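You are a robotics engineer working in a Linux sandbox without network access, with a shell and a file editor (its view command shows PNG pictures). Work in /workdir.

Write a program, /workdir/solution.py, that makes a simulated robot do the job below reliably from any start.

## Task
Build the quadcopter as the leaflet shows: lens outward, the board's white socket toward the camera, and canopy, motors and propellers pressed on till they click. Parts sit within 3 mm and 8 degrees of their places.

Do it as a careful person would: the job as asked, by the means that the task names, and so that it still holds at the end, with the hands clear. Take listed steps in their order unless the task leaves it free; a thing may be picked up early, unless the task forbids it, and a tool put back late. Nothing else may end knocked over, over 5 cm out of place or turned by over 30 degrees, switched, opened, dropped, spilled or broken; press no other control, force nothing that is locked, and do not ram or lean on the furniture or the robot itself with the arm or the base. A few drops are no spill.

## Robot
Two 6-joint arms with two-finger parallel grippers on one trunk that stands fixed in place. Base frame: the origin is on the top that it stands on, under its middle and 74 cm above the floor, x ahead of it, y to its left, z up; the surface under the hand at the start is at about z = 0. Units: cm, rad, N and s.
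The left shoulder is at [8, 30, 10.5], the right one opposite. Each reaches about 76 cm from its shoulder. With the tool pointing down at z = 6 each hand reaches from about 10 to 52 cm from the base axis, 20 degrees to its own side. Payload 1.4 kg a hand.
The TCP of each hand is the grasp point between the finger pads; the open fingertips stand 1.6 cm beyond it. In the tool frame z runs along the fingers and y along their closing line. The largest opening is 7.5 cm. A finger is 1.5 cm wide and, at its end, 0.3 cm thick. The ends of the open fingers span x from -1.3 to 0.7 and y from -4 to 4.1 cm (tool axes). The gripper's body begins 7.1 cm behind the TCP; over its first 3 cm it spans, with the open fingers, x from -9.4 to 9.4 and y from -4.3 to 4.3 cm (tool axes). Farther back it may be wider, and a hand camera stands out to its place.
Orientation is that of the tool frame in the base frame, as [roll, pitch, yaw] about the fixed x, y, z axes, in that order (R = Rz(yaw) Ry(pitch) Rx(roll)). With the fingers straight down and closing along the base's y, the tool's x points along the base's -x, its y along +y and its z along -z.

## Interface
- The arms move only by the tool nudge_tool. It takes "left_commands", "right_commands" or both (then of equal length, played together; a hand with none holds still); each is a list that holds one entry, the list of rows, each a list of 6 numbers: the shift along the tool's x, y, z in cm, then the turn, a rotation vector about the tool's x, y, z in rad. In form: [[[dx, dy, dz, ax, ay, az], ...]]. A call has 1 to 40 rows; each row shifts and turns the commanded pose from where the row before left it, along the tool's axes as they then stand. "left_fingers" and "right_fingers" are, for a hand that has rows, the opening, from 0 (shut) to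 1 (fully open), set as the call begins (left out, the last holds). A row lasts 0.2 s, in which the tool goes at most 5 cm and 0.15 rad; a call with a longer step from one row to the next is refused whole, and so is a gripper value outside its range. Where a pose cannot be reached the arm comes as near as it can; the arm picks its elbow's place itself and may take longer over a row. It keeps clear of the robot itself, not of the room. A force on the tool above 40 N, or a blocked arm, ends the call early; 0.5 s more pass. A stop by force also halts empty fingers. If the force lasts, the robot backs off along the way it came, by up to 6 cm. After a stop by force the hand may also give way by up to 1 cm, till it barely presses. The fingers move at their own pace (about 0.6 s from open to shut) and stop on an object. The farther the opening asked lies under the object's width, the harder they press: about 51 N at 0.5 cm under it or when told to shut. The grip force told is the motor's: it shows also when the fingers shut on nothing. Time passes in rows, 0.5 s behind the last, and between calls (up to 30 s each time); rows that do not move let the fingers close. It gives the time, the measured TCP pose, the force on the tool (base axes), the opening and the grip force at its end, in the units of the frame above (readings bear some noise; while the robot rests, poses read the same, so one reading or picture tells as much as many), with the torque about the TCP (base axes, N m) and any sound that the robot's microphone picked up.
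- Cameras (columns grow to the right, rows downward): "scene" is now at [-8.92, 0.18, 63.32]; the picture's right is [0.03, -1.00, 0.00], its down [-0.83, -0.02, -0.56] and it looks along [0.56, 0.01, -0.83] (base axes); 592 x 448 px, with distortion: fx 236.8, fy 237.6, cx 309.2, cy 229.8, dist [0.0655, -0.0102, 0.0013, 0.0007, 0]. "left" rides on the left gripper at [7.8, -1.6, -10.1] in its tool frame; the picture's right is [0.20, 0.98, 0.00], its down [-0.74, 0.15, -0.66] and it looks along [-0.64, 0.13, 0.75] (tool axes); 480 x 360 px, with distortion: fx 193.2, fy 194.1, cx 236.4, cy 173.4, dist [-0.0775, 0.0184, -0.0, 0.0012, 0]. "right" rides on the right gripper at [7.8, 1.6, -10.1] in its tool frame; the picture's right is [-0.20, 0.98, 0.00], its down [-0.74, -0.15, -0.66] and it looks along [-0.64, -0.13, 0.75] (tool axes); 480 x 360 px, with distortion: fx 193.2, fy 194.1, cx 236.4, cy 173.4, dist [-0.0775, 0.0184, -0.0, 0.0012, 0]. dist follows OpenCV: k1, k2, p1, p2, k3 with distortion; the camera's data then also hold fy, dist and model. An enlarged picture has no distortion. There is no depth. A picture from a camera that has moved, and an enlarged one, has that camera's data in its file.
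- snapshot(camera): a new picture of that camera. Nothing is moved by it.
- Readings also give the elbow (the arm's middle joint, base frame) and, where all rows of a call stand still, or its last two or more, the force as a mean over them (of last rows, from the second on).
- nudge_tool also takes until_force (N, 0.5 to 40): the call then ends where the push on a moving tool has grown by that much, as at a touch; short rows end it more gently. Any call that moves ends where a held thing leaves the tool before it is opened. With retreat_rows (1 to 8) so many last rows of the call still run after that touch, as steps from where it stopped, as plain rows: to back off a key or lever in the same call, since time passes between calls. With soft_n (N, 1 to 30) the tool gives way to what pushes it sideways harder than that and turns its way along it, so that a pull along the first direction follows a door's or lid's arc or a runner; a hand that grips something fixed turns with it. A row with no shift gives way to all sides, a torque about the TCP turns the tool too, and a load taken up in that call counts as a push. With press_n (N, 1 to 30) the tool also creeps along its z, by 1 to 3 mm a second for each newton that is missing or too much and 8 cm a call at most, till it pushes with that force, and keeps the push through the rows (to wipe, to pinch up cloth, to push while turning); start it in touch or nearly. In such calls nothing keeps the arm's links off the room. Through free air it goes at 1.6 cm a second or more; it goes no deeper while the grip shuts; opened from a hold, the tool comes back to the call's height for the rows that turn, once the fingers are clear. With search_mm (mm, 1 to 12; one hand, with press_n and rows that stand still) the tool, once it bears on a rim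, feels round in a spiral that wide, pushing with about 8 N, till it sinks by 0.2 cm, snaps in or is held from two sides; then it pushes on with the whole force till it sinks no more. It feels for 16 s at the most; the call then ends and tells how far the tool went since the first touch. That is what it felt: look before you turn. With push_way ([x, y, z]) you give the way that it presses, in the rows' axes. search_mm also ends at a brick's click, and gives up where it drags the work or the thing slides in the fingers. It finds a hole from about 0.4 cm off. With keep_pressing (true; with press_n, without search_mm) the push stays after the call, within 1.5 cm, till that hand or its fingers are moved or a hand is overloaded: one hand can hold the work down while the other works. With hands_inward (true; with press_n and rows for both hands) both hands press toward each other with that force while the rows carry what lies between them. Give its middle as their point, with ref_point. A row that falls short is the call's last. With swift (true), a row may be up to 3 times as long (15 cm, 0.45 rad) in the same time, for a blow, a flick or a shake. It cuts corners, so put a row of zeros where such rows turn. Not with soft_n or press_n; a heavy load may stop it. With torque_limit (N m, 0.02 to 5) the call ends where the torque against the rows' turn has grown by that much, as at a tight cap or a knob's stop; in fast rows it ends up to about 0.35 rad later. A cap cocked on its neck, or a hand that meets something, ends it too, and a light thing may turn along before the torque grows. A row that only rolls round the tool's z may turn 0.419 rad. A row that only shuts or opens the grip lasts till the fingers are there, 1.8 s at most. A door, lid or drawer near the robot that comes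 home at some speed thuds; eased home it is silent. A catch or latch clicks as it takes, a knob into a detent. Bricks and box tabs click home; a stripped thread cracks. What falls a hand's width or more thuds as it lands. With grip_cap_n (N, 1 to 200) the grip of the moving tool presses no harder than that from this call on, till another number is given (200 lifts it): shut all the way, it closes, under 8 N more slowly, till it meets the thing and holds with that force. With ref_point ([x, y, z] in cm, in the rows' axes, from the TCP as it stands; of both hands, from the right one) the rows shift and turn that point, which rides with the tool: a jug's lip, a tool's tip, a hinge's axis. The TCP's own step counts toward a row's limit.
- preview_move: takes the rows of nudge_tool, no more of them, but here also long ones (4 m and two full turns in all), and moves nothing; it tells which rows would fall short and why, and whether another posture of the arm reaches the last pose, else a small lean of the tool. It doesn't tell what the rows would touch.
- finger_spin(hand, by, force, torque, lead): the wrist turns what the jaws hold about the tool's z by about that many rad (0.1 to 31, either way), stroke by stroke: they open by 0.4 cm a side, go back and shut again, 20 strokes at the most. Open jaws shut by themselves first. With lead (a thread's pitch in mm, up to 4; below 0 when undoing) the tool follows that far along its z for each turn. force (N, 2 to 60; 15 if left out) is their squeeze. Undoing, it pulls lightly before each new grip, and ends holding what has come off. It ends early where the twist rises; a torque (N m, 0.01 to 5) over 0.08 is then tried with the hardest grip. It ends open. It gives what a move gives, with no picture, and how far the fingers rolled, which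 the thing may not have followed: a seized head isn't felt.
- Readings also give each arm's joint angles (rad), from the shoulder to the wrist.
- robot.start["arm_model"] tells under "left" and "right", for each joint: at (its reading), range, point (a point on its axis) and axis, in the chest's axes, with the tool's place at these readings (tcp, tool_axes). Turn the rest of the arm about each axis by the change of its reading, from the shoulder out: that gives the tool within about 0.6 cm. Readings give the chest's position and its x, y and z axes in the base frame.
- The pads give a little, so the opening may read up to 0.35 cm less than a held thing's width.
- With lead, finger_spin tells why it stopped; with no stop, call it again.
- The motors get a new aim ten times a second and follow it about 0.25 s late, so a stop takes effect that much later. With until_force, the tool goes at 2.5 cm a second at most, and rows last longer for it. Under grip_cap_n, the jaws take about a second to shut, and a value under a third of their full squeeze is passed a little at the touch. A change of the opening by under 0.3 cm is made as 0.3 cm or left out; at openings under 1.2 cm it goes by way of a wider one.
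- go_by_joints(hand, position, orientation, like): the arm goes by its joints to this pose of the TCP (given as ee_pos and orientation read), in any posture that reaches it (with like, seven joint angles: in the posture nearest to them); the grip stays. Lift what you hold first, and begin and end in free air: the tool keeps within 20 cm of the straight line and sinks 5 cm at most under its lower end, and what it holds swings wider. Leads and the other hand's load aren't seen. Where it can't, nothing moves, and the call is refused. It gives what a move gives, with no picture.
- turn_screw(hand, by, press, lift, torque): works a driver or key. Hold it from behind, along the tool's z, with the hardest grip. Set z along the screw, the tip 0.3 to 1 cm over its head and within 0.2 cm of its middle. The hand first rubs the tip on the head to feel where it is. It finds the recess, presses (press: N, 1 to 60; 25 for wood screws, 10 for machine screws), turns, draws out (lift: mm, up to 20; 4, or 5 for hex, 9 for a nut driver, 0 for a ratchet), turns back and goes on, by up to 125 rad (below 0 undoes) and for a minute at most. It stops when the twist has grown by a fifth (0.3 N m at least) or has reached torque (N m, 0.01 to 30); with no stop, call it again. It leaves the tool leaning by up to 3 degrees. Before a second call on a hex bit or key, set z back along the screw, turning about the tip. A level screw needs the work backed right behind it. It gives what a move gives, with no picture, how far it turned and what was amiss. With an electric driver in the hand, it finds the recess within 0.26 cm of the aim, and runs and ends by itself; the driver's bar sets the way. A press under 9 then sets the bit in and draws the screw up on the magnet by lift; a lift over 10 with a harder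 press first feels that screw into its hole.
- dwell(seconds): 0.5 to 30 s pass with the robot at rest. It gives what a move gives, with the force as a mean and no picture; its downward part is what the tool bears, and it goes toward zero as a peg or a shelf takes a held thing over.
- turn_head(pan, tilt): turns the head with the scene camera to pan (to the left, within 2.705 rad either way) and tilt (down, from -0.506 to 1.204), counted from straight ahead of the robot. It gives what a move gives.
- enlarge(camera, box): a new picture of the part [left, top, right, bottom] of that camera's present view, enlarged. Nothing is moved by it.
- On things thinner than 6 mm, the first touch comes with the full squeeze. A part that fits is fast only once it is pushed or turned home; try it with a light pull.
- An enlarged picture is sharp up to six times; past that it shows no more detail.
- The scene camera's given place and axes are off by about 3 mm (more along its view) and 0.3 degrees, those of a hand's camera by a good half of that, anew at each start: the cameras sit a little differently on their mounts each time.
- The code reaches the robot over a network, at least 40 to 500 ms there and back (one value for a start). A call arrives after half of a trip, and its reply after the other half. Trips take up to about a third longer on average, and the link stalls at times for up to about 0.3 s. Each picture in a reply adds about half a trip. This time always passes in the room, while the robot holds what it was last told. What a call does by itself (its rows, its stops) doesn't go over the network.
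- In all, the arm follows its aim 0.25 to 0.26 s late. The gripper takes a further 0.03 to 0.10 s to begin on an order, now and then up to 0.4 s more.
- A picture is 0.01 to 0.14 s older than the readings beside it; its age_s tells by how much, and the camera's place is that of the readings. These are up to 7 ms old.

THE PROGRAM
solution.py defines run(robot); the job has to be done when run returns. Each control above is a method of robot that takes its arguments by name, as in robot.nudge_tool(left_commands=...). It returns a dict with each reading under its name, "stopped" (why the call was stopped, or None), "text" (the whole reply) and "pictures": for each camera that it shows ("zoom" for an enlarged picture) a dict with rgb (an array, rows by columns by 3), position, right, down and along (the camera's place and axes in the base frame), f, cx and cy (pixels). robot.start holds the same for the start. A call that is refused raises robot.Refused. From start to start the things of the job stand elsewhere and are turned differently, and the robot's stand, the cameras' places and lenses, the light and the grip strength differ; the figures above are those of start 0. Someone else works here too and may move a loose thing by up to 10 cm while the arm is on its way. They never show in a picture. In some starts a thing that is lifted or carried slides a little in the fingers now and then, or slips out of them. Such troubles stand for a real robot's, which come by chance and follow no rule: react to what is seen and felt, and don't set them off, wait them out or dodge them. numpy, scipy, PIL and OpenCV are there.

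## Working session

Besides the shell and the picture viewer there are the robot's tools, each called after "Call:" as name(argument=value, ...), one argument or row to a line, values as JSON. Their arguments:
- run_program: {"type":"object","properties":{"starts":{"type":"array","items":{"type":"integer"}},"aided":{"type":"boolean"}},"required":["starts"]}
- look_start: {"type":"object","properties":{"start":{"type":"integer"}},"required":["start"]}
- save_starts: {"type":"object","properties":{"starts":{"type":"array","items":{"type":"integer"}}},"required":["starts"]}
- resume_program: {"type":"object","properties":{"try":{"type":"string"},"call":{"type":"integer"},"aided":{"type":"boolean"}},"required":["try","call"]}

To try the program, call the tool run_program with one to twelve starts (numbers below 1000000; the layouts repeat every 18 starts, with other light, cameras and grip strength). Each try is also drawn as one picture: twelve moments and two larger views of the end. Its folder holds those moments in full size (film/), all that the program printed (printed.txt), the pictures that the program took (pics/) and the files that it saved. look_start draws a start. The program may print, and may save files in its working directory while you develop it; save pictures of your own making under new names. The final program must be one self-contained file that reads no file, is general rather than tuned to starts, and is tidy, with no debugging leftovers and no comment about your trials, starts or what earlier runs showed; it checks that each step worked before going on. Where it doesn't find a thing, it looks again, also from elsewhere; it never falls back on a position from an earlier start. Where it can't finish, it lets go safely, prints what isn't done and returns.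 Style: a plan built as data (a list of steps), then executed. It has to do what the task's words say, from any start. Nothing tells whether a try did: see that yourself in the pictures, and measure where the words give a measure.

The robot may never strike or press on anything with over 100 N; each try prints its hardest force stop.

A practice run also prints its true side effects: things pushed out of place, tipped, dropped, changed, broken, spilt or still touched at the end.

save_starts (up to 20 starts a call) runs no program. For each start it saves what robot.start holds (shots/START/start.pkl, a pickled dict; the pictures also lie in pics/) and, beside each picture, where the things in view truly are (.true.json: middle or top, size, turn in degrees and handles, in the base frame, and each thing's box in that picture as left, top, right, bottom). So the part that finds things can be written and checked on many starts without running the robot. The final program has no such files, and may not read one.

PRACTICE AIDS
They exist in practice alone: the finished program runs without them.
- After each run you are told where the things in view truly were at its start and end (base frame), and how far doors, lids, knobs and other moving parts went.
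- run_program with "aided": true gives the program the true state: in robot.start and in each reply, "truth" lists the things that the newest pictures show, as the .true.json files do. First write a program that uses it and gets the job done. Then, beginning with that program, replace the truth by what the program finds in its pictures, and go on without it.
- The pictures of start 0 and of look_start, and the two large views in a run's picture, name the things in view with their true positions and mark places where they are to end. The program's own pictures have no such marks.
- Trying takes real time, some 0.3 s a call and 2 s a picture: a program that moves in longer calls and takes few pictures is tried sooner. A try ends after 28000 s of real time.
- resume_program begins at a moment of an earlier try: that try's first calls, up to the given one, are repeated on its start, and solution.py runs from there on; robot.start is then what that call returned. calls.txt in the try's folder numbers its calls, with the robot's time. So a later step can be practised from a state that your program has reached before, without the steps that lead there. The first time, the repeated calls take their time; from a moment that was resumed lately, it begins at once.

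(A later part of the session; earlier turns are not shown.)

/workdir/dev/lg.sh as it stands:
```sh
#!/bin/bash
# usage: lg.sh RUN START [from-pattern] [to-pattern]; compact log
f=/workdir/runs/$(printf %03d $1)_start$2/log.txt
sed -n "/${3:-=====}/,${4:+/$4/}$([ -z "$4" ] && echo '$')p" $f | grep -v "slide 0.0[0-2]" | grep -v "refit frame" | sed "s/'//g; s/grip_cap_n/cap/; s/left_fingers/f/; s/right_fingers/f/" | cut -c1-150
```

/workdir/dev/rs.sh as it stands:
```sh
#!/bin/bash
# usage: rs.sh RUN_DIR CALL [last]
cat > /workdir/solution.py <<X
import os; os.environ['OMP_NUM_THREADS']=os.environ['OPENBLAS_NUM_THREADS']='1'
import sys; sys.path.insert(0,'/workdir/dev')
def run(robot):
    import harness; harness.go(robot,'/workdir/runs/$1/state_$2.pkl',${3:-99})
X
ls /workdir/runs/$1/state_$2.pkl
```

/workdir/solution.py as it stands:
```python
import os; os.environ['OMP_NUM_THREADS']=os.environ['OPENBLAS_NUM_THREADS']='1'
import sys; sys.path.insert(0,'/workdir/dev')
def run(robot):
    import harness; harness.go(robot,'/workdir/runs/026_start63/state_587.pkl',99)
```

```bash
cd /workdir && cat src/h_hands.py
```

```text
# ---------------------------------------------------------------- taking, setting down and building in

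GRIP = 35  # N
TOUCH, STIFFNESS = 3.5, 25  # N that tell a touch, and N for each cm that a hand is told to go beyond it


def doubt_in_hand(tool, place, spreads):
    """The covariance of a held part's pose, from its spreads along the tool's axes and about the pads."""
    carry = np.kron(np.eye(2), tool[:3, :3])
    carry[:3, 3:] = np.cross(tool[:3, :3].T, place[:3, 3] - apply(tool, PAD)).T
    return carry @ np.diag(np.square(spreads)) @ carry.T


def is_holding(arm):
    return bool(arm.load) and arm.width > arm.held_width - 0.3


class Aims:
    """The odds of where a mouth lies, round where it is seen."""

    def __init__(self):
        ticks = np.linspace(-0.24, 0.24, 33)
        self.spots = mesh(ticks, ticks)
        self.odds = 1 / (1 + (self.spots ** 2).sum(-1) / 0.07 ** 2) ** 2

    def after_miss(self, landed):
        self.odds *= 1 - 0.8 * np.exp(-(np.linalg.norm(self.spots - landed, axis=-1) / 0.055) ** 4)
        return self.spots.reshape(-1, 2)[cv2.GaussianBlur(self.odds, (0, 0), 3).argmax()]


class Hands(Bench):
    """What the two arms can do with the things on the bench."""

    # the part in the hand

    @staticmethod
    def look_at_load(arm):
        return arm.look(apply(arm.tool @ arm.grip, arm.load.shape.middle), 2 * arm.load.shape.radius + 1.2)

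    def fit_load(self, arm, picture, spreads, search=False):
        """Fits the held part. With search, it is also looked for where it may have slid or swung to."""
        part, tool = arm.load, arm.tool
        if not is_holding(arm):
            raise Trouble(f"the {part.kind} slipped out of the fingers")
        part.place, others = tool @ arm.grip, self.others(part)
        doubt = doubt_in_hand(tool, part.place, spreads)
        fit = fit_edges([picture], part.shape, part.place, doubt, others, (12, 6, 3))
        if search:
            seen = fit.seen + 1
            for swing in (0, -0.15, 0.15, -0.35, 0.35):
                start = tool @ pose(PAD, rot_y(swing)) @ pose(-PAD) @ arm.grip
                start, _ = slide_onto(picture, part.shape, start, 0.8, others)
                other = fit_edges([picture], part.shape, start, doubt * 4, others, (18, 9, 4, 3), part.place)
                fit = other if other.match * min(other.seen / seen, 1) > fit.match + 0.03 + 0.15 * abs(swing) else fit
        log('search' if search else 'load', part.kind, fit, part.place, picture, part.shape, others)
        return fit

    def slide_of_load(self, arm, picture, search=False):
        """How far the held part has slid in a picture, and its fit."""
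        part, fit = arm.load, self.fit_load(arm, picture, [0.1, 0.03, 0.1, 0.01, 0.1, 0.01], search)
        before, after = (picture.project(apply(t, part.shape.outer)) for t in (part.place, fit.pose))
        slide = np.linalg.norm(after - before, axis=1).mean() / picture.scale(part.middle)
        log('slide', slide)
        return slide, fit

    def check_load(self, arm, picture=None):
        """Makes sure that the part is still held, and notes it if it has slid."""
        if picture:
            slide, fit = self.slide_of_load(arm, picture)
            if slide < 0.05 and fit.match > 0.4:
                return
        picture = self.look_at_load(arm)
        slide, fit = self.slide_of_load(arm, picture)
        if slide > 0.1 or fit.match < 0.45:
            slide, fit = self.slide_of_load(arm, picture, search=True)
        if fit.match < 0.25 and fit.seen > 60:
            raise Trouble(f"the {arm.load.kind} has shifted in the fingers")
        if slide > 0.03 and fit.match > 0.35 and fit.seen > 60:
            arm.load.place, arm.grip = fit.pose, inv(arm.tool) @ fit.pose

    # taking and setting down

    def has_room(self, arm, tool, width, gap, part):
        things = [thing for thing in self.things if thing is not part]
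        log('room', room(arm.joints_for(tool)), crowding_cost(arm, tool, width, gap, things, 0.5, -0.05))
        return room(arm.joints_for(tool)) > -0.01 and crowding_cost(arm, tool, width, gap, things, 0.5, -0.05) < np.inf

    def reach_for(self, move, part):
        """Hovers over a part and looks at it. Tells whether it lies as the move was planned for."""
        arm, grasp, part.place = move.arm, move.grasp, move.start
        arm.open(grasp.width + 1.6)
        self.travel(arm, raised(part.place @ grasp.tool, HOVER))
        seen = self.recognise(arm, part)
        part.place = grounded(part, seen, self.near(part))
        if (norm(step_between(move.start, seen)[3:]) > 0.2
                or not self.has_room(arm, part.place @ grasp.tool, grasp.width, GAP_TO_TAKE, part)):
            return False
        tips = hand_points(arm.sign, round(arm.width, 1))
        tips, others = tips[tips[:, 2] > 0] + (0, 0, 0.5), [thing for thing in self.things if thing is not part]
        if min(distance_to(apply(place @ grasp.tool, tips), others, 1) for place in (move.start, part.place)) < 0.7:
            arm.open(grasp.width + 2 * GAP_TO_TAKE)
        part.place = seen
        return True

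    def take(self, move, part):
        arm, grasp = move.arm, move.grasp
        slant = 0.1 if part.kind in PROPELLERS or part.place[2, 3] > 1.6 else 0.015
        free = arm.force[2]
        for height in (0.9, 0, 0, 0, 0):
            arm.glide(raised(part.place @ grasp.tool, height))
            if arm.force[2] - free > 14:
                arm.rise(1.2)
                if arm.width < grasp.width + 0.8:
                    raise Trouble(f"a finger came down on something beside the {part.kind}")
                arm.open(grasp.width + 0.6)
            picture = arm.look(part.middle, 2 * part.shape.radius + 1.2)
            part.place = self.touch_up(picture, part, np.array([0.2, 0.2, 0.15, slant, slant, 0.05]))
            miss = step_between(arm.tool, part.place @ grasp.tool)
            log('miss', miss[:3], np.degrees(miss[3:]))
            if norm(miss[:2]) < 0.2 and abs(miss[2]) < 0.12:
                break
        arm.shut(GRIP)
        if abs(arm.width - grasp.width + 0.1) > 0.3:
            raise Trouble(f"the fingers did not close on the {part.kind}")
        arm.load, arm.grip, arm.held_width, arm.source = part, inv(arm.tool) @ part.place, arm.width, arm.tool
        arm.grip[1, 3] -= apply(arm.grip, apply(grasp.tool, PAD))[1]
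        arm.rise(HOVER)
        picture, spreads = self.look_at_load(arm), [0.1, 0.1, 0.1, 0.015, 0.03, 0.05]
        fit = self.fit_load(arm, picture, spreads)
        if fit.match < 0.45 or norm(fit.pose[:3, 3] - part.place[:3, 3]) > 0.15:
            fit = self.fit_load(arm, picture, spreads, search=True)
        if fit.match < 0.35:
            raise Trouble(f"the {part.kind} is not held as it should be")
        arm.grip = inv(arm.tool) @ fit.pose
        log('grip', step_between(inv(grasp.tool), arm.grip))

    @staticmethod
    def let_go(arm):
        arm.open(arm.width + 2 * GAP_TO_LEAVE + 0.1)
        arm.load = None
        if abs(arm.tool[2, 1]) > 0.5:  # one finger lies under the part
            arm.glide(arm.tool @ pose((0, 0, -2.5)), 0.4)
        arm.rise(HOVER)

    @staticmethod
    def push(arm, force, rows=8):
        arm.send([STILL] * rows, press_n=force, push_way=[float(v) for v in -arm.tool[2, :3]])

    def land(self, arm, end, rest):
        """Feels the way down with the held part, and leaves it there."""
        part = arm.load
        arm.glide(raised(grounded(part, end, self.things) @ inv(arm.grip), 0.6), until_force=12)
        self.push(arm, 2)
        log('landed', step_between(end, arm.tool @ arm.grip))
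        self.let_go(arm)
        part.place = rest

    def set_down(self, move):
        arm, part = move.arm, move.arm.load
        self.travel(arm, raised(move.end @ inv(arm.grip), HOVER))
        self.check_load(arm)
        self.land(arm, move.end, move.rest)
        part.place = grounded(part, self.recognise(arm, part), self.near(part))

    def put_away(self, arm):
        """Lays the held part on a free spot, or else back. As the frame may have been moved, it is looked for first."""
        part = arm.load
        hanging = arm.tool[2, 3] - apply(arm.tool @ arm.grip, part.shape.outer)[:, 2].min()
        arm.follow(arm.arc(arm.joints, lifted(arm, arm.joints, hanging + 7.5, 0), 1.0))
        part.place = arm.tool @ arm.grip
        if not self.note_frame(self.hand_overview(arm), 0.3):
            self.note_frame(self.overview())
        planner = Planner([], part, self.frame.place, self.things)
        moves = itertools.takewhile(bool, (planner.put_away(arm) for _ in range(6)))
        end = next((move.end for move in moves if self.can_reach(arm, move.end @ inv(arm.grip))), arm.source @ arm.grip)
        self.travel(arm, raised(end @ inv(arm.grip), HOVER))
        self.land(arm, end, end)

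    def free_hands(self):
        for arm in self.arms:
            if is_holding(arm):
                self.put_away(arm)
            elif arm.load or arm.tool[2, 3] < 8:
                with suppress(Trouble):
                    self.let_go(arm)

    # building in

    def see_load(self, arm, seat):
        """The held part's pose in the frame, as the hand's camera sees the two now."""
        arm.load.place = arm.tool @ arm.grip
        picture = arm.look(apply(self.frame.place, seat[:3, 3] * 0.75), 12)
        self.put_frame(self.refit(picture, self.frame, np.array([0.3, 0.3, 0.1, 0.004, 0.004, 0.03])))
        self.check_load(arm, picture)
        place = inv(self.frame.place) @ arm.tool @ arm.grip
        log('miss', step_between(seat, place)[:3], np.degrees(step_between(seat, place)[3:]), 'F', arm.force)
        return place

    def hold_over(self, arm, seat, height):
        arm.come_down(raised(self.frame.place @ seat, height) @ inv(arm.grip), 0.9)

    def line_up(self, arm, seat, height, allowed):
        for _ in range(3):
            self.hold_over(arm, seat, height)
            if norm(step_between(seat, self.see_load(arm, seat))[:2]) < allowed:
                break

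    @staticmethod
    def sink(arm, floor, free):
        """Goes down till the load bears on something or is as low as floor; free is the force read in free air."""
        for _ in range(int(((arm.tool @ arm.grip)[2, 3] - floor) / 0.2) + 3):
            if arm.force[2] - free > TOUCH or (arm.tool @ arm.grip)[2, 3] < floor:
                break
            arm.rise(-0.2)

    def enter(self, arm, seat):
        """Gets the part into its seat. Each touch on the rim tells its true height and one place where the mouth isn't."""
        part, kind = arm.load, KINDS[arm.load.kind]
        self.line_up(arm, seat, kind.clear, 0.3)
        self.line_up(arm, seat, kind.mouth + 0.35, 0.15)
        free, aims, aim, height = arm.force[2], Aims(), seat, kind.mouth - 0.2
        for _ in range(14):
            self.hold_over(arm, aim, height)
            self.sink(arm, (self.frame.place @ aim)[2, 3] - 0.2, free)
            place = self.see_load(arm, seat)
            top = (place[2, 3] - seat[2, 3]) + np.abs(place[2, :2]) @ kind.foot
            log('ENTER', part.kind, top)
            if top < (kind.mouth + kind.proud) / 2:
                return free
            sight = place[:3, 3] - apply(inv(self.frame.place) @ arm.tool, arm.mount[:3, 3])
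            seeming = pose(sight / sight[2] * np.clip(top - kind.mouth, -0.25, 0.25)) @ seat
            aim = pose((*aims.after_miss(place[:2, 3] - seeming[:2, 3]), 0)) @ seeming
            height = kind.mouth + np.clip((arm.force[2] - free - TOUCH) / STIFFNESS, 0, 0.3)
            log('blocked at', place[:2, 3] - seeming[:2, 3], 'next', aim[:2, 3] - seeming[:2, 3])
        raise Trouble(f"the {part.kind} does not go in")

    def click(self, arm):
        """Presses ever harder till the part is heard to click."""
        start = arm.tool
        for force in (12, 20, 30):
            if "snap" not in arm.heard:
                self.push(arm, force)
            if "snap" not in arm.heard and norm((arm.tool - start)[:2, 3]) > 0.3 + force / 50:
                raise Trouble(f"the {arm.load.kind} slides off its seat")
        self.push(arm, 1)
        if "snap" not in arm.heard:
            arm.send(arm.rows_through(arm.line(arm.tool, raised(arm.tool, -2), 0.15)), until_force=36)
            self.push(arm, 1)
        if "snap" not in arm.heard:
            raise Trouble(f"the {arm.load.kind} does not click")

    def check_seated(self, arm, part):
        """Looks at a part that has been let go in its seat, and notes just where it sits."""
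        self.find_frame(arm)
        picture = arm.look(part.middle, 2 * part.shape.radius + 1.5)
        miss = step_between(part.place, self.refit(picture, part, np.array([0.2] * 3 + [0.1] * 3), (16, 8, 4)))
        log('SEATED', part.kind, miss[:3], np.degrees(miss[3:]))
        if norm(miss[:2]) > 0.25 or abs(miss[2]) > 0.25 or norm(miss[3:5]) > 0.06 or abs(miss[5]) > 0.1:
            raise Trouble(f"the {part.kind} does not sit right")
        part.place = self.refit(picture, part, np.array([0.1, 0.1, 0.005, 0.001, 0.001, 0.03]))
        part.seat = inv(self.frame.place) @ part.place

    def build_in(self, move):
        arm, part, seat = move.arm, move.arm.load, inv(self.frame.place) @ move.end
        clicks = KINDS[part.kind].proud > 0
        self.travel(arm, raised(move.end @ inv(arm.grip), HOVER))
        self.check_load(arm)
        self.find_frame(arm)
        if not self.has_room(arm, self.frame.place @ seat @ inv(arm.grip), arm.width, 0.2, part):
            raise Trouble(f"the {part.kind} does not go in as it is held")
        arm.heard = ""
        free = self.enter(arm, seat)
        if clicks:
            self.click(arm)
        else:
            arm.rise(np.clip((arm.force[2] - free) / STIFFNESS, 0, 0.3))
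        part.seat, arm.load = seat, None
        self.put_frame(self.frame.place)
        self.let_go(arm)
        try:
            self.check_seated(arm, part)
        except Trouble:
            if not clicks:  # what has clicked is home, and would not come off again without the frame
                part.seat = None
                raise
```

```bash
cd /workdir && cat src/d_arms.py; cat dev/harness.py; dev/rs.sh 026_start63 587
```

```text
# ---------------------------------------------------------------- the arms

class Trouble(Exception):
    """A step did not go as it should."""


SIDES = {"left": 1, "right": -1}
LOWEST = np.array([-2.58, -1.536, 0.45, -1.536, 0.035, -2.059])
HIGHEST = np.array([2.58, 2.059, 3.054, 1.536, 3.107, 2.059])
UPPER_ARM, FOREARM, WRIST = np.array([0, 0, 26.4]), np.array([24.5, 0, 6.0]), np.array([7.4, 0, 0])
HAND, HAND_AXES = np.array([4.4, 0, 16.63]), rot_y(PI / 2)
MOUNTS = {"left": pose((7.78, -1.6, -10.11), rot((-0.5992, -0.4879, 1.3039))),
          "right": pose((7.78, 1.6, -10.11), rot((-0.5135, -0.633, 1.69)))}
SLACK = np.array([0.011, 0.008, 0.01, 0.02, 0.02, 0.03])  # more than the play and the sticking of each joint
PARKED = np.array([0, -0.55, 1.5, 1.35, PI / 2, 0])  # folded high, out of the scene camera's way
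STILL = [0.0] * 6
FIRST_DOUBT = np.diag(np.square([0.04] * 6 + [0.4, 0.4, 0.1]))


def down(yaw):
    """Fingers straight down, the hand's camera on the side opposite to yaw."""
    return rot_z(yaw) @ np.diag([-1.0, 1, -1])


def shoulder(sign):
    return np.array([6, 30 * sign, 10.5])


def forward(sign, joints):
    turn = rot_z(-sign * joints[0])
    place = shoulder(sign) + 2 * turn[:, 0]
    for angle, link in ((joints[1], UPPER_ARM), (joints[2] - PI / 2, FOREARM), (joints[3], WRIST)):
        turn = turn @ rot_y(angle)
        place = place + turn @ link
    turn = turn @ rot_z(sign * (joints[4] - PI / 2)) @ rot_x(-sign * joints[5]) @ HAND_AXES
    return pose(place + turn @ HAND, turn)


def inverse(sign, tool):
    """The joints for a tool pose, elbow up. Out of reach, the elbow comes out straight and so beyond its limit."""
    wrist = tool[:3, 3] - tool[:3, :3] @ HAND - shoulder(sign)
    yaw = np.arctan2(wrist[1], wrist[0])
    hand = rot_z(-yaw) @ tool[:3, :3] @ HAND_AXES.T
    swing, pitch = np.arcsin(np.clip(hand[1, 0], -1, 1)), wrap(np.arctan2(-hand[2, 0], hand[0, 0]) - PI / 2) + PI / 2
    rest = rot_z(-swing) @ rot_y(-pitch) @ hand
    out, up = np.hypot(wrist[0], wrist[1]) - 2 - WRIST[0] * np.cos(pitch), wrist[2] + WRIST[0] * np.sin(pitch)
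    upper, fore = UPPER_ARM[2], np.hypot(FOREARM[0], FOREARM[2])
    bend = np.arccos(np.clip((out ** 2 + up ** 2 - upper ** 2 - fore ** 2) / (2 * upper * fore), -1, 1))
    lift = np.arctan2(out, up) - np.arctan2(fore * np.sin(bend), upper + fore * np.cos(bend))
    elbow = bend + np.arctan2(FOREARM[2], FOREARM[0])
    return np.array([-sign * yaw, lift, elbow, pitch - lift - elbow + PI / 2, sign * swing + PI / 2,
                     -sign * np.arctan2(rest[2, 1], rest[1, 1])])


def room(joints):
    """How far the joints are from their nearest limit."""
    return float(min((joints - LOWEST).min(), (HIGHEST - joints).min()))


def body_gap(sign, joints, points, enough):
    """How near points that ride with the tool come to the robot's body or the same upper arm, if nearer than enough."""
    cloud, turn = apply(forward(sign, joints), points), rot_z(-sign * joints[0])
    local = apply(inv(pose(shoulder(sign) + 2 * turn[:, 0], turn @ rot_y(joints[1]))), cloud)
    local[:, 2] -= np.clip(local[:, 2], 0, UPPER_ARM[2])
    return KEEP_OUT.distance(cloud, min(np.linalg.norm(local, axis=1).min() - 4.6, enough))


def raw_pixels(lens, camera, points):
    """Where points show in a camera's own, distorted view."""
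    local = apply(inv(camera), points)
    flat = local[..., :2] / np.maximum(local[..., 2:], 1.0)
    square = np.minimum((flat ** 2).sum(-1, keepdims=True), 3.0)
    return flat * (1 + lens["dist"][0] * square + lens["dist"][1] * square ** 2) * lens["f"] + (lens["cx"], lens["cy"])


def zoom_box(lens, camera, point, field):
    """The part of a camera's view, at most six times smaller than all of it, that spans field cm round a point."""
    whole = np.array(lens["rgb"].shape[1::-1])
    size = whole * np.clip(field * lens["f"] / max(apply(inv(camera), point)[2], 1.0) / whole[1], 1 / 6, 1)
    corner = np.clip(raw_pixels(lens, camera, point) - size / 2, 0, whole - size)
    return [int(round(v)) for v in (*corner, *(corner + size))]


def tile_boxes(lens, corners, zoom):
    """Parts of a camera's view, zoom times smaller than all of it, that together cover some pixels."""
    whole = np.array(lens["rgb"].shape[1::-1])
    size = whole // zoom
    first, last = np.clip(np.min(corners, 0), 0, whole - size), np.clip(np.max(corners, 0), size, whole)
    counts = np.maximum(np.ceil((last - first - 6) / (size - 6)), 1).astype(int)
    xs, ys = (np.linspace(*row).astype(int) for row in zip(first, last - size, counts))
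    return [[int(v) for v in (x, y, x + size[0], y + size[1])] for y in ys for x in xs]


class Arm:
    """One arm. Its poses are true ones: the errors of its joint readings are learnt from what its camera sees."""

    def __init__(self, robot, side, lens):
        self.robot, self.side, self.sign, self.lens = robot, side, SIDES[side], lens
        self.reply, self.mount = robot.start, MOUNTS[side]
        self.errors, self.doubt = np.zeros(9), FIRST_DOUBT.copy()  # of the six joints, and of the shoulder's place
        self.load, self.grip, self.held_width = None, None, 0  # the part that it holds, its pose in the tool, its width
        self.source = None  # where the tool stood when it took the part
        self.heard, self.declined = "", []  # sounds, and poses that the robot will not go to

    @property
    def width(self):
        return float(self.reply[self.side + "_width"])

    @property
    def force(self):
        return np.array(self.reply[self.side + "_wrist_force"], float)

    @property
    def joints(self):
        turn = Rotation.from_euler("xyz", self.reply[self.side + "_orientation"]).as_matrix()
        return inverse(self.sign, pose(self.reply[self.side + "_ee_pos"], turn))

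    @property
    def tool(self):
        return self.tool_at(self.joints)

    def tool_at(self, joints, errors=None):
        errors = self.errors if errors is None else errors
        return pose(errors[6:]) @ forward(self.sign, joints + errors[:6])

    def joints_for(self, tool):
        return inverse(self.sign, pose(-self.errors[6:]) @ tool) - self.errors[:6]

    def learn(self, seen, true, noise):
        """Corrects the errors, given where a thing was seen just now and where it truly is."""
        joints, in_hand = self.joints, inv(self.tool) @ seen
        self.doubt[:6, :6] += np.eye(6) * 0.001 ** 2
        errors = self.errors
        for _ in range(2):
            here = self.tool_at(joints, errors) @ in_hand
            slope = np.array([step_between(here, self.tool_at(joints, errors + 1e-4 * unit_step) @ in_hand)
                              for unit_step in np.eye(9)]).T / 1e-4
            gain = self.doubt @ slope.T @ np.linalg.inv(slope @ self.doubt @ slope.T + np.diag(np.square(noise)))
            errors = self.errors + gain @ (step_between(here, true) + slope @ (errors - self.errors))
        self.errors, self.doubt = errors, self.doubt - gain @ slope @ self.doubt

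    @property
    def fingers(self):
        return finger_shape(round(self.width, 2)), self.tool

    def enlarged(self, part_of_view):
        reply = self.robot.enlarge(camera=self.side, box=part_of_view)
        self.heard += str(reply.get("heard", ""))
        right, lower, along, position = (self.tool @ self.mount)[:3].T
        return dict(reply["pictures"]["zoom"], right=right, down=lower, along=along, position=position)

    def look(self, point, field):
        return Picture(self.enlarged(zoom_box(self.lens, self.tool @ self.mount, point, field)), hidden=[self.fingers])

    def send(self, rows, opening=None, **options):
        if opening is not None:
            options[self.side + "_fingers"] = float(np.clip(opening / 7.5, 0, 1))
        try:
            self.reply = self.robot.nudge_tool(**{self.side + "_commands": [rows]}, **options)
        except self.robot.Refused as refusal:
            raise Trouble(f"a move was refused: {refusal}") from refusal
        self.heard += str(self.reply.get("heard", ""))
        return self.reply["stopped"]

    def rows_through(self, track):
        rows, here = [], forward(self.sign, self.joints)
        for joints in track:
            there = forward(self.sign, joints)
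            step = inv(here) @ there
            rows.append([float(v) for v in (*step[:3, 3], *rotvec(step[:3, :3]))])
            here = there
        return rows

    def follow(self, track, **options):
        rows = self.rows_through(track)
        for first in range(0, len(rows), 40):
            if stopped := self.send(rows[first:first + 40], **options):
                raise Trouble(f"the {self.side} arm was stopped: {stopped}")
            miss = step_between(self.tool, self.tool_at(track[first:first + 40][-1]))
            if any("out of reach" in key for key in self.reply) and norm(miss * (1, 1, 1, 10, 10, 10)) > 1:
                self.declined.append(self.tool_at(track[-1]))
                raise Trouble(f"the {self.side} arm fell short")

    def would_follow(self, track):
        """Asks the robot whether it would go all along a track."""
        rows = self.rows_through(track[::-(len(track) // 40 + 1)][::-1])
        return "fall short" not in self.robot.preview_move(**{self.side + "_commands": [rows]})["text"]

    def line(self, start, goal, pace):
        """Joints along a straight way between two poses."""
        step = step_between(start, goal)
        count = int(max(norm(step[:3]) / pace, norm(step[3:]) / 0.1)) + 1
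        track = [self.joints_for(stepped(start, step * k / count)) for k in range(1, count + 1)]
        if min(room(joints) for joints in track) < -0.15:
            raise Trouble(f"the {self.side} arm cannot reach that far")
        return track

    def arc(self, start, goal, pace):
        """Joints along an even turn of all joints."""
        marks = [forward(self.sign, joints) for joints in np.linspace(start, goal, 7)]
        steps = [step_between(a, b) for a, b in zip(marks, marks[1:])]
        count = int(6 * max(max(norm(s[:3]) / pace, norm(s[3:]) / 0.13) for s in steps)) + 1
        return list(np.linspace(start, goal, count + 1)[1:])

    def glide(self, goal, pace=1.5, **options):
        self.follow(self.line(self.tool, goal, pace), **options)

    def rise(self, height, pace=1.5, **options):
        self.glide(raised(self.tool, height), pace, **options)

    def come_down(self, goal, height):
        """Comes to a pose from above with each joint always from the same side, so that it stops repeatably."""
        top = raised(goal, height)
        above = self.joints_for(top)
        swing = self.joints_for(goal) - above
        side = np.where(np.abs(swing) > 0.1 * SLACK, np.sign(swing), 1)
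        aside = above - side * np.maximum(SLACK - np.abs(swing), 0)
        start = self.tool
        lifted = raised(start, max(top[2, 3] - start[2, 3], 0))
        self.follow(self.line(start, lifted, 1.5) + self.arc(self.joints_for(lifted), aside, 1.5) + [aside, above]
                    + self.line(top, goal, 0.31))

    def open(self, opening):
        self.send([STILL] * 2, opening, grip_cap_n=200)

    def shut(self, force):
        self.send([STILL] * 5, 0, grip_cap_n=force)
import sys, os, time, traceback; sys.path.insert(0,'/workdir/dev')
import devtools as D
from devtools import *
cv2.setNumThreads(1)
LOG=open('log.txt','w'); os.makedirs('fits',exist_ok=True); ST=dict(n=0,clock=0,fits=0,t0=time.time(),step=-1)
def fmt(x):
    if isinstance(x,np.ndarray): return '['+' '.join('%.2f'%v for v in x.ravel())+']'
    if isinstance(x,(float,np.floating)): return '%.2f'%x
    return str(x)
def log(*a):
    if a[0]=='guess': a=a[:5]+(a[5][:3,3],'yaw%.0f tilt%.0f'%(np.degrees(yaw_of(a[5])),np.degrees(tilt_of(a[5]))))
    if a[0]=='=====': ST['step']+=1; dump(a[2]); a=a[:2]+('step',ST['step'],'call',ST['n'],'wall %.0f'%(time.time()-ST['t0']))
    if a[0]=='survey':
        _,pic,things=a; k=ST['fits']=ST['fits']+1; it=[t.body for t in things if t.kind in SEEN and pic.inside(pic.project(t.middle))]
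        try: cv2.imwrite('fits/%04d.jpg'%k,draw(pic,it,gain=1.1)[:,:,::-1],[1,90]); save(k,pic,dict(things=[(t.kind,t.place,t.seat) for t in things]))
        except Exception as e: print('draw',e,file=LOG)
        a=('  #%d survey'%k,' '.join('%s(%.1f,%.1f,%.1f%s)'%(t.kind[:3],*t.middle,'' if is_upright(t.place) else 'L') for t in things if t.kind in SEEN and t.seat is None))
    if len(a)==7 and isinstance(a[2],Fit):
        tag,kind,fit,before,pic,shape,others=a; d=step_between(before,fit.pose); k=ST['fits']=ST['fits']+1
        try:
            im=np.clip(pic.rgb*1.15,0,255).astype('u1'); l=outline(pic,shape,fit.pose,others,700)
            for (x,y),w in zip(l.pixels,l.weights): im[int(round(y)),int(round(x))]=(255,255,0) if w>.5 else (255,80,255)
            cv2.imwrite('fits/%04d.jpg'%k,im[:,:,::-1],[1,92])
            save(k,pic,dict(kind=kind,before=before,fit=fit.pose,others=[(next((n for n,s in SHAPES.items() if s is o[0]),None),o[1]) for o in others]))
        except Exception as e: print('draw',e,file=LOG)
        a=('  #%d'%k,tag,kind,'m%.2f n%d'%(fit.match,fit.seen),d[:3],np.degrees(d[3:]))
    print(*map(fmt,a),file=LOG,flush=True)
def save(k,pic,d):
    pickle.dump(dict(d,jpg=cv2.imencode('.jpg',np.clip(pic.rgb,0,255).astype('u1'),[1,97])[1],f=pic.f,centre=pic.centre,call=ST['n'],pose=pic.pose,width=ST.get('width'),tool=pic.hidden[0][1] if pic.hidden else None),open('fits/%04d.pkl'%k,'wb'))
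D.log=log
class Proxy:
    def __init__(s,r): s.r=r; s.start=r.start; s.Refused=r.Refused; s.seen=set(r.start)|{h+" joints allow a turn about the tool's z of" for h in SIDES}
    def __getattr__(s,name):
        def f(**k):
            r=getattr(s.r,name)(**k); ST['n']+=1; ST['clock']=r.get('clock',ST['clock'])
            if name=='preview_move':
                if 'fall short' in r['text']: print('preview',r['text'][:170],file=LOG,flush=True)
            elif name not in('enlarge','snapshot'):
                h='left' if 'left_commands' in k else 'right'; ST['width']=r[h+'_width']
                extra={x:r[x] for x in r if x not in s.seen and x not in('truth','text') and 'mean force' not in x}
                opts={x:(round(v,2) if isinstance(v,float) else v) for x,v in k.items() if 'commands' not in x and x!='push_way'}
                print('%d t%.0f %s%d %s -> %s F%s w%.2f g%.0f %s %s'%(ST['n'],ST['clock'],h[0].upper(),len(k.get(h+'_commands',[[]])[0]),opts or '',fmt(np.array(r[h+'_ee_pos'])),' '.join('%.0f'%v for v in r[h+'_wrist_force']),r[h+'_width'],r[h+'_finger_force'],r.get('stopped') or '',extra or ''),file=LOG,flush=True)
            elif r.get('heard'): print('HEARD in picture',r['heard'],file=LOG,flush=True)
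            return r
        return f
def dump(h):
    lens=lambda l:dict({k:v for k,v in l.items() if k!='rgb'},shape=l['rgb'].shape)
    st=dict(things=[(t.kind,t.place,t.seat) for t in h.things],arms=[(a.errors,a.doubt,a.mount) for a in h.arms],lens=dict(left=lens(h.arms[0].lens),right=lens(h.arms[1].lens),scene=lens(h.lens)),step=ST['step'])
    pickle.dump(st,open('state_%d.pkl'%ST['n'],'wb'))
STOCK=Counter(step.arguments[0] for step in PLAN if step.action is Job.build)
def restore(robot,path):
    st=pickle.load(open(path,'rb')); robot.start=dict(robot.start,pictures={k:dict(l,rgb=np.zeros(l['shape'],'u1')) for k,l in st['lens'].items()})
    ST['n']=int(path.split('_')[-1][:-4]); ST['step']=st['step']-1
    h=Job(robot,STOCK); h.things=[]
    for k,p,s in st['things']:
        if k in('fence','robot'): continue
        t=Thing(k,p); t.seat=s; h.things.append(t)
    h.things.append(Thing('fence',pose(),fence(h.things)))
    h.frame=[t for t in h.things if t.kind=='frame'][0]
    for a,(e,d,m) in zip(h.arms,st['arms']): a.errors,a.doubt,a.mount=e,d,m
    return h,st['step']
def go(robot,state=None,last=99):
    robot=Proxy(robot)
    try:
        if state or last<99:
            h,first=restore(robot,state) if state else (Job(robot,STOCK),0)
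            for step in PLAN[first:last+1]:
                log('=====',step.name,h)
                if not h.see_through(step): print('FAILED',step.name); h.give_up(); break
        else: run(robot)
    except Exception:
        log(traceback.format_exc()); print(traceback.format_exc()[-600:])
    print('calls',ST['n'],'clock',ST['clock'],'wall %.0f cpu %.0f'%(time.time()-ST['t0'],time.process_time()))
/workdir/runs/026_start63/state_587.pkl
```

Call:
resume_program(
  try="026_start63",
  call=587,
)

```text
start 63: the program ran to its end; ended at 1119 s after 251 calls; force stops 0; side effects: none; picture: runs/035_start63/film.png
truly, at the start (base frame, cm): quadcopter frame middle [17.1, 1.7, 2.0], turned -93.0 degrees; flight battery middle [30.1, 33.4, 0.8], turned 117.0 degrees; flight board middle [35.1, 16.6, 1.9], turned -60.0 degrees; flight camera middle [40.3, 24.8, 1.2], turned 50.0 degrees; quadcopter motor middle [30.1, 2.3, 0.9], turned -177.0 degrees; quadcopter motor middle [17.5, 12.8, 0.9], turned -59.0 degrees; quadcopter motor middle [30.3, -4.0, 0.9], turned -124.0 degrees; quadcopter motor middle [5.8, 10.4, 0.9], turned -67.0 degrees; orange propeller middle [38.3, -28.0, 0.6], turned 141.0 degrees; blue propeller middle [-0.5, -19.6, 0.6], turned -135.0 degrees; orange propeller middle [12.7, -21.7, 0.6], turned 91.0 degrees; blue propeller middle [24.4, -27.1, 1.5], turned 161.0 degrees; white canopy middle [35.4, -12.8, 1.3], turned -88.0 degrees; board rest middle [35.1, 16.6, 0.7], turned -60.0 degrees; propeller board middle [25.3, -25.6, 0.8], turned -88.0 degrees; quadcopter leaflet middle [50.9, 0.0, 13.3], turned -90.0 degrees
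truly, at the end (base frame, cm): quadcopter frame middle [17.0, 1.8, 2.0], turned -94.0 degrees; flight battery middle [17.0, 1.8, 2.4], turned 86.0 degrees; flight camera middle [11.8, 2.1, 2.8], turned -94.0 degrees; quadcopter motor middle [22.8, -4.8, 3.1], turned -3.0 degrees; quadcopter motor middle [10.4, -4.0, 3.1], turned 80.0 degrees; quadcopter motor middle [23.6, 7.6, 3.1], turned 165.0 degrees; quadcopter motor middle [11.2, 8.4, 3.1], turned 168.0 degrees; orange propeller middle [11.2, 8.4, 4.4], turned -94.0 degrees; blue propeller middle [10.4, -4.0, 4.4], turned -94.0 degrees; orange propeller middle [22.8, -4.8, 4.4], turned -94.0 degrees; blue propeller middle [23.6, 7.6, 4.4], turned -94.0 degrees; white canopy middle [17.0, 1.8, 4.5], turned -3.0 degrees; propeller board middle [25.3, -25.6, 0.8], turned -88.0 degrees; board rest middle [35.1, 16.6, 0.7], turned -60.0 degrees
rear left propeller: the fingers did not close on the orange
rear left propeller: the right arm fell short
rear left propeller: the fingers did not close on the orange
rear left propeller: the fingers did not close on the orange
rear left propeller: the fingers did not close on the orange
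calls 838 clock 1113.6 wall 552 cpu 42
```

```bash
cd /workdir && dev/lg.sh 035 63 | grep -v "^guess\|^room\|^slide\|^preview" | cut -c1-200 | head -150
```

```text
sed: can't read /workdir/runs/029_start63/log.txt: No such file or directory
```

```bash
cd /workdir && cat dev/lg.sh; grep -v "^guess\|^room\|^slide\|^preview" runs/035_start63/log.txt | cut -c1-200 | head -150
```

```text
#!/bin/bash
# usage: lg.sh RUN START [from-pattern] [to-pattern]; compact log
f=/workdir/runs/$(printf %03d $1)_start$2/log.txt
sed -n "/${3:-=====}/,${4:+/$4/}$([ -z "$4" ] && echo '$')p" $f | grep -v "slide 0.0[0-2]" | grep -v "refit frame" | sed "s/'//g; s/grip_cap_n/cap/; s/left_fingers/f/; s/right_fingers/f/" | cut -c1-150
===== rear left propeller step 14 call 587 wall 0
MOVE right False 1.04 0.68 10.86 1.50
MOVE right False 13.03 11.36 13.59 1.50
MOVE right False 10.97 12.64 15.56 1.50
MOVE right False 25.03 24.64 17.14 1.50
MOVE right False 22.97 24.64 17.82 1.50
MOVE right True 18.46 18.17 20.67 1.20
610 t831 R2 {'grip_cap_n': 200, 'right_fingers': 0.37} -> [9.86 -4.30 10.20] F-0 0 0 w2.74 g0  
612 t833 R5  -> [12.40 -18.08 6.66] F-0 0 0 w2.74 g0  
  #1 recognise orange m0.91 n0 [-0.05 -0.22 0.10] [0.65 1.80 0.51]
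614 t835 R3  -> [12.37 -18.11 3.55] F-0 -0 1 w2.74 g0  
  #2 touch orange m0.89 n372 [-0.06 -0.01 -0.04] [-0.33 -0.17 -0.06]
miss [0.04 -0.03 -0.96] [-0.21 -0.38 0.03]
616 t837 R1  -> [12.37 -18.12 2.69] F-0 0 0 w2.74 g0  
  #3 touch orange m0.89 n373 [0.00 0.03 0.04] [0.13 -0.09 0.07]
miss [0.04 0.02 -0.06] [-0.03 -0.46 0.04]
618 t840 R5 {'grip_cap_n': 35, 'right_fingers': 0.0} -> [12.36 -18.15 2.53] F-0 0 -0 w0.00 g0  
Trouble the fingers did not close on the orange 
619 t842 R2 {'grip_cap_n': 200, 'right_fingers': 0.11} -> [12.36 -18.15 2.53] F-1 -1 -0 w0.81 g0  
620 t843 R3  -> [12.41 -18.10 6.47] F0 -0 0 w0.81 g0  
622 t848 R16  -> [25.56 -30.03 33.03] F1 -0 -1 w0.81 g0  
  #4 survey res(35.2,16.6,0.6) fra(17.1,1.7,2.0) pla(25.3,-25.9,0.7) ora(12.7,-22.0,0.6) blu(24.5,-27.3,1.4)
MOVE right True 30.72 30.00 22.30 1.50
631 t858 R2 {'grip_cap_n': 200, 'right_fingers': 0.41} -> [25.44 -30.08 33.00] F-0 -0 0 w3.11 g0  
636 t863 R15  -> [12.45 -20.87 6.64] F0 0 0 w3.11 g0  {'right hand out of reach, approached as far as the arm can': "row 15 (row 15: the arm would meet the robot's body; short by 0.4 cm and 0.017 rad)
  #5 recognise orange m0.94 n0 [-0.03 -0.19 0.13] [-0.12 -0.48 0.97]
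638 t865 R3  -> [12.38 -20.96 6.47] F0 0 0 w3.11 g0  {'right hand out of reach, approached as far as the arm can': "row 1 (row 1: the arm would meet the robot's body; short by 1.0 cm and 0.0 rad)"}
Trouble the right arm fell short 
639 t867 R2 {'grip_cap_n': 200, 'right_fingers': 0.52} -> [12.42 -20.95 6.43] F-2 -0 -1 w3.89 g0  
640 t868 R3  -> [12.47 -20.95 10.26] F0 0 -1 w3.89 g0  
642 t872 R15  -> [25.43 -30.11 32.92] F0 0 -1 w3.89 g0  
  #6 survey res(35.2,16.6,0.6) fra(17.1,1.7,2.0) pla(25.3,-25.9,0.7) ora(12.7,-22.0,0.6) blu(24.5,-27.3,1.4)
MOVE right True 18.47 18.17 23.66 1.20
651 t882 R2 {'grip_cap_n': 200, 'right_fingers': 0.37} -> [25.44 -30.07 33.00] F-0 1 -0 w2.80 g0  
653 t886 R16  -> [12.84 -17.89 6.62] F-0 1 1 w2.80 g0  
  #7 recognise orange m0.90 n0 [-0.03 -0.10 0.10] [0.86 1.77 0.48]
655 t888 R3  -> [12.31 -18.15 3.58] F0 0 -0 w2.80 g0  
  #8 touch orange m0.90 n358 [-0.07 -0.11 -0.00] [-0.50 -0.26 0.03]
miss [0.08 -0.00 -0.95] [-0.29 -0.18 -0.36]
657 t890 R1  -> [12.44 -18.07 2.59] F-1 0 1 w2.80 g0  
  #9 touch orange m0.88 n365 [0.02 -0.04 -0.02] [-0.04 -0.06 -0.03]
miss [-0.02 -0.10 0.02] [-0.27 -0.24 -0.28]
659 t893 R5 {'grip_cap_n': 35, 'right_fingers': 0.0} -> [12.44 -17.96 2.58] F-0 -0 0 w0.03 g0  
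Trouble the fingers did not close on the orange 
660 t894 R2 {'grip_cap_n': 200, 'right_fingers': 0.11} -> [12.45 -17.96 2.58] F-0 -0 -1 w0.84 g0  
661 t896 R3  -> [12.41 -18.08 6.37] F1 1 -1 w0.84 g0  
663 t901 R17  -> [25.75 -30.02 33.03] F-0 0 -1 w0.84 g0  
  #10 survey res(35.2,16.6,0.6) fra(17.1,1.7,2.0) pla(25.3,-25.9,0.7) ora(12.7,-22.0,0.6) blu(24.5,-27.3,1.4)
MOVE right False 5.25 6.00 16.44 1.50
MOVE right False 6.77 6.00 17.34 1.50
MOVE right True 13.22 13.75 23.84 1.20
680 t914 R2 {'grip_cap_n': 200, 'right_fingers': 0.37} -> [25.75 -30.08 33.02] F-1 -0 -0 w2.83 g0  
682 t919 R16  -> [11.82 -18.34 6.71] F1 1 0 w2.83 g0  
  #11 recognise orange m0.92 n0 [-0.07 -0.16 0.14] [0.11 1.53 0.56]
684 t921 R3  -> [12.04 -18.26 3.56] F0 1 2 w2.83 g0  
  #12 touch orange m0.93 n354 [-0.03 -0.06 -0.07] [-0.19 -0.12 -0.33]
miss [-0.01 -0.16 -0.94] [0.01 0.18 -0.28]
686 t923 R1  -> [12.08 -18.42 2.59] F0 0 1 w2.83 g0  
  #13 touch orange m0.92 n346 [0.00 -0.02 -0.00] [0.07 0.13 -0.01]
miss [-0.03 0.01 0.03] [-0.16 -0.18 -0.11]
688 t926 R5 {'grip_cap_n': 35, 'right_fingers': 0.0} -> [12.07 -18.43 2.60] F-0 -1 0 w0.00 g40  
Trouble the fingers did not close on the orange 
689 t927 R2 {'grip_cap_n': 200, 'right_fingers': 0.11} -> [12.07 -18.43 2.60] F0 -0 -1 w0.81 g0  
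690 t929 R3  -> [12.09 -18.42 6.49] F0 -0 -1 w0.81 g0  
692 t933 R16  -> [25.79 -30.05 33.05] F-0 1 0 w0.81 g0  
  #14 survey res(35.2,16.6,0.6) fra(17.1,1.7,2.0) pla(25.3,-25.9,0.7) ora(13.0,-22.0,0.6) blu(24.5,-27.3,1.4)
MOVE right False 23.36 24.00 20.49 1.50
MOVE left True 18.21 18.17 24.53 1.20
MOVE right True 35.36 36.00 24.84 1.50
MOVE right True 18.21 18.17 25.20 1.20
713 t951 R2 {'grip_cap_n': 200, 'right_fingers': 0.37} -> [25.73 -30.07 32.88] F0 0 1 w2.80 g0  
715 t956 R17  -> [12.45 -18.02 6.77] F0 0 1 w2.80 g0  
  #15 recognise orange m0.89 n0 [-0.01 -0.23 0.10] [0.15 1.72 0.44]
717 t958 R3  -> [12.44 -18.20 3.56] F-0 0 1 w2.80 g0  
  #16 touch orange m0.91 n370 [-0.08 0.01 -0.02] [-0.15 -0.13 -0.18]
miss [0.01 -0.03 -0.95] [0.02 -0.12 -0.57]
719 t960 R1  -> [12.46 -18.16 2.57] F0 0 0 w2.80 g0  
  #17 touch orange m0.89 n364 [-0.01 -0.02 0.01] [-0.08 -0.18 0.03]
miss [-0.02 -0.07 0.04] [-0.01 -0.18 -0.28]
721 t963 R5 {'grip_cap_n': 35, 'right_fingers': 0.0} -> [12.41 -18.22 2.48] F0 -1 1 w0.00 g0  
Trouble the fingers did not close on the orange 
722 t964 R2 {'grip_cap_n': 200, 'right_fingers': 0.11} -> [12.44 -18.21 2.51] F0 1 0 w0.81 g0  
723 t966 R3  -> [12.47 -18.24 6.35] F0 1 -1 w0.81 g0  
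725 t970 R16  -> [25.65 -29.94 32.98] F-0 -0 1 w0.81 g0  
  #18 survey res(35.2,16.6,0.6) fra(17.1,1.7,2.0) pla(25.3,-25.9,0.7) ora(12.9,-22.3,0.6) blu(24.5,-27.3,1.4)
MOVE right False 11.35 12.00 16.81 1.50
MOVE right True 14.30 14.98 26.28 1.20
738 t982 R2 {'grip_cap_n': 200, 'right_fingers': 0.37} -> [25.64 -29.92 32.93] F1 0 -1 w2.80 g0  
740 t986 R16  -> [12.18 -18.65 6.78] F-0 -0 1 w2.80 g0  
  #19 recognise orange m0.95 n0 [-0.04 -0.10 0.04] [0.15 1.57 0.39]
742 t988 R3  -> [12.31 -18.70 3.46] F-0 0 1 w2.80 g0  
  #20 touch orange m0.94 n347 [-0.02 -0.07 -0.01] [0.02 -0.19 -0.18]
miss [0.01 -0.07 -0.85] [0.21 0.04 -0.01]
744 t990 R1  -> [12.41 -18.74 2.56] F1 -0 0 w2.80 g0  
  #21 touch orange m0.92 n355 [-0.05 -0.06 0.01] [-0.01 -0.03 -0.05]
miss [-0.12 -0.07 0.06] [-0.06 -0.30 -0.26]
746 t993 R5 {'grip_cap_n': 35, 'right_fingers': 0.0} -> [12.41 -18.69 2.55] F-0 -1 0 w1.18 g31  
747 t995 R3  -> [12.46 -18.70 6.45] F-1 -0 -1 w1.18 g31  
  #22 load orange m0.98 n318 [-0.15 0.01 0.00] [-0.23 0.33 -2.68]
  #23 search orange m0.98 n318 [-0.15 0.01 0.00] [-0.23 0.33 -2.68]
grip [0.09 0.17 -0.01 0.00 -0.01 0.05]
750 t1003 R29  -> [33.74 -2.99 6.95] F-0 0 2 w1.18 g31  
  #24 load orange m0.99 n315 [-0.01 0.00 0.02] [-0.17 -0.13 0.16]
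752 t1006 R3 {'until_force': 12} -> [33.95 -2.81 3.30] F-1 0 2 w1.18 g31  
753 t1008 R8 {'press_n': 2} -> [33.94 -2.84 2.53] F1 -0 1 w1.18 g31  
landed [-0.04 -0.01 -0.23 0.00 -0.00 -0.00]
754 t1009 R2 {'grip_cap_n': 200, 'right_fingers': 0.26} -> [33.97 -2.88 2.48] F-1 -1 -0 w1.99 g0  
755 t1011 R3  -> [33.93 -2.88 6.28] F0 -1 -1 w1.99 g0  
  #25 recognise orange m0.90 n0 [0.01 0.04 -0.34] [0.48 -0.05 179.63]
MOVE left False 0.31 0.00 3.61 1.50
758 t1015 R11  -> [25.42 -29.97 33.13] F1 0 0 w1.99 g0  
761 t1018 L2 {'grip_cap_n': 200, 'left_fingers': 0.41} -> [25.62 30.00 32.77] F-0 1 0 w3.08 g0  
763 t1021 L12  -> [31.31 -2.52 6.97] F-2 1 -1 w3.08 g0  
  #26 recognise orange m0.95 n0 [0.17 0.88 -0.37] [-0.24 0.92 -179.79]
765 t1024 L3  -> [31.61 -1.76 3.30] F0 -1 0 w3.08 g0  
  #27 touch orange m0.99 n337 [-0.06 0.01 -0.03] [-0.12 -0.03 0.07]
miss [-0.10 0.12 -1.00] [0.05 -0.27 0.11]
767 t1026 L1  -> [31.50 -1.53 2.26] F1 -0 -0 w3.08 g0  
  #28 touch orange m0.98 n329 [-0.03 0.02 0.02] [0.01 -0.02 -0.02]
miss [0.01 -0.12 0.06] [-0.06 -0.40 0.09]
769 t1029 L5 {'grip_cap_n': 35, 'left_fingers': 0.0} -> [31.64 -1.55 2.19] F-0 0 0 w1.40 g31  
770 t1030 L3  -> [31.64 -1.41 6.01] F-0 -0 -1 w1.40 g30  
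  #29 load orange m0.98 n242 [0.11 -0.11 0.09] [-0.03 -0.55 0.00]
  #30 search orange m0.98 n242 [0.11 -0.11 0.09] [-0.03 -0.55 0.00]
grip [-0.16 0.02 -0.23 -0.00 -0.01 -0.00]
773 t1033 L6  -> [21.44 -6.97 10.25] F0 1 -1 w1.40 g30  
  #31 load orange m0.94 n241 [0.00 -0.00 -0.01] [0.14 -0.21 0.04]
  #32 find frame m0.86 n113 [0.23 0.21 -0.09] [-0.25 -0.72 0.12]
776 t1037 L7  -> [21.54 -6.68 8.43] F-0 1 -1 w1.40 g31  
  #33 refit frame m0.85 n108 [-0.05 0.04 -0.15] [0.05 0.14 -0.23]
  #34 load orange m0.89 n193 [0.00 0.02 0.01] [0.35 -0.28 0.09]
miss [-0.06 -0.02 2.26] [-0.12 -0.29 -0.25] F [-0.40 1.30 -1.40]
778 t1040 L7  -> [21.59 -6.84 7.34] F1 -0 0 w1.40 g30  
  #35 refit frame m0.80 n109 [0.01 -0.09 -0.00] [0.01 0.10 -0.05]
  #36 load orange m0.91 n189 [0.00 0.04 0.02] [0.92 -0.28 0.19]
miss [-0.03 0.00 1.19] [0.02 -0.20 0.37] F [0.60 -0.50 0.50]
780 t1043 L7  -> [21.62 -6.91 6.87] F-1 -1 -0 w1.40 g30  
781 t1044 L1  -> [21.63 -6.88 6.64] F1 0 1 w1.40 g30  
782 t1045 L1  -> [21.60 -6.93 6.48] F0 -0 1 w1.40 g30  
783 t1046 L1  -> [21.59 -6.93 6.26] F-0 1 -0 w1.40 g30  
784 t1047 L1  -> [21.63 -6.92 6.19] F1 -2 7 w1.40 g30  
  #37 refit frame m0.81 n108 [-0.02 0.03 -0.01] [-0.01 0.10 0.09]
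  #38 load orange m0.96 n200 [-0.00 0.01 0.02] [0.08 -0.33 0.00]
miss [0.04 0.04 0.05] [0.30 -0.03 -0.31] F [0.80 -1.80 6.80]
ENTER orange 0.06
786 t1050 L8 {'press_n': 12} -> [21.63 -6.88 6.09] F1 -2 12 w1.40 g30  
787 t1052 L8 {'press_n': 20} -> [21.67 -6.85 5.89] F-0 -2 20 w1.40 g30  {'heard': 'snap'}
788 t1055 L8 {'press_n': 1} -> [21.73 -6.86 6.08] F-1 2 2 w1.40 g30  
789 t1056 L2 {'grip_cap_n': 200, 'left_fingers': 0.29} -> [21.63 -6.90 6.04] F0 -0 1 w2.21 g0  
790 t1058 L3  -> [21.69 -6.86 9.73] F0 0 -1 w2.21 g0  
```

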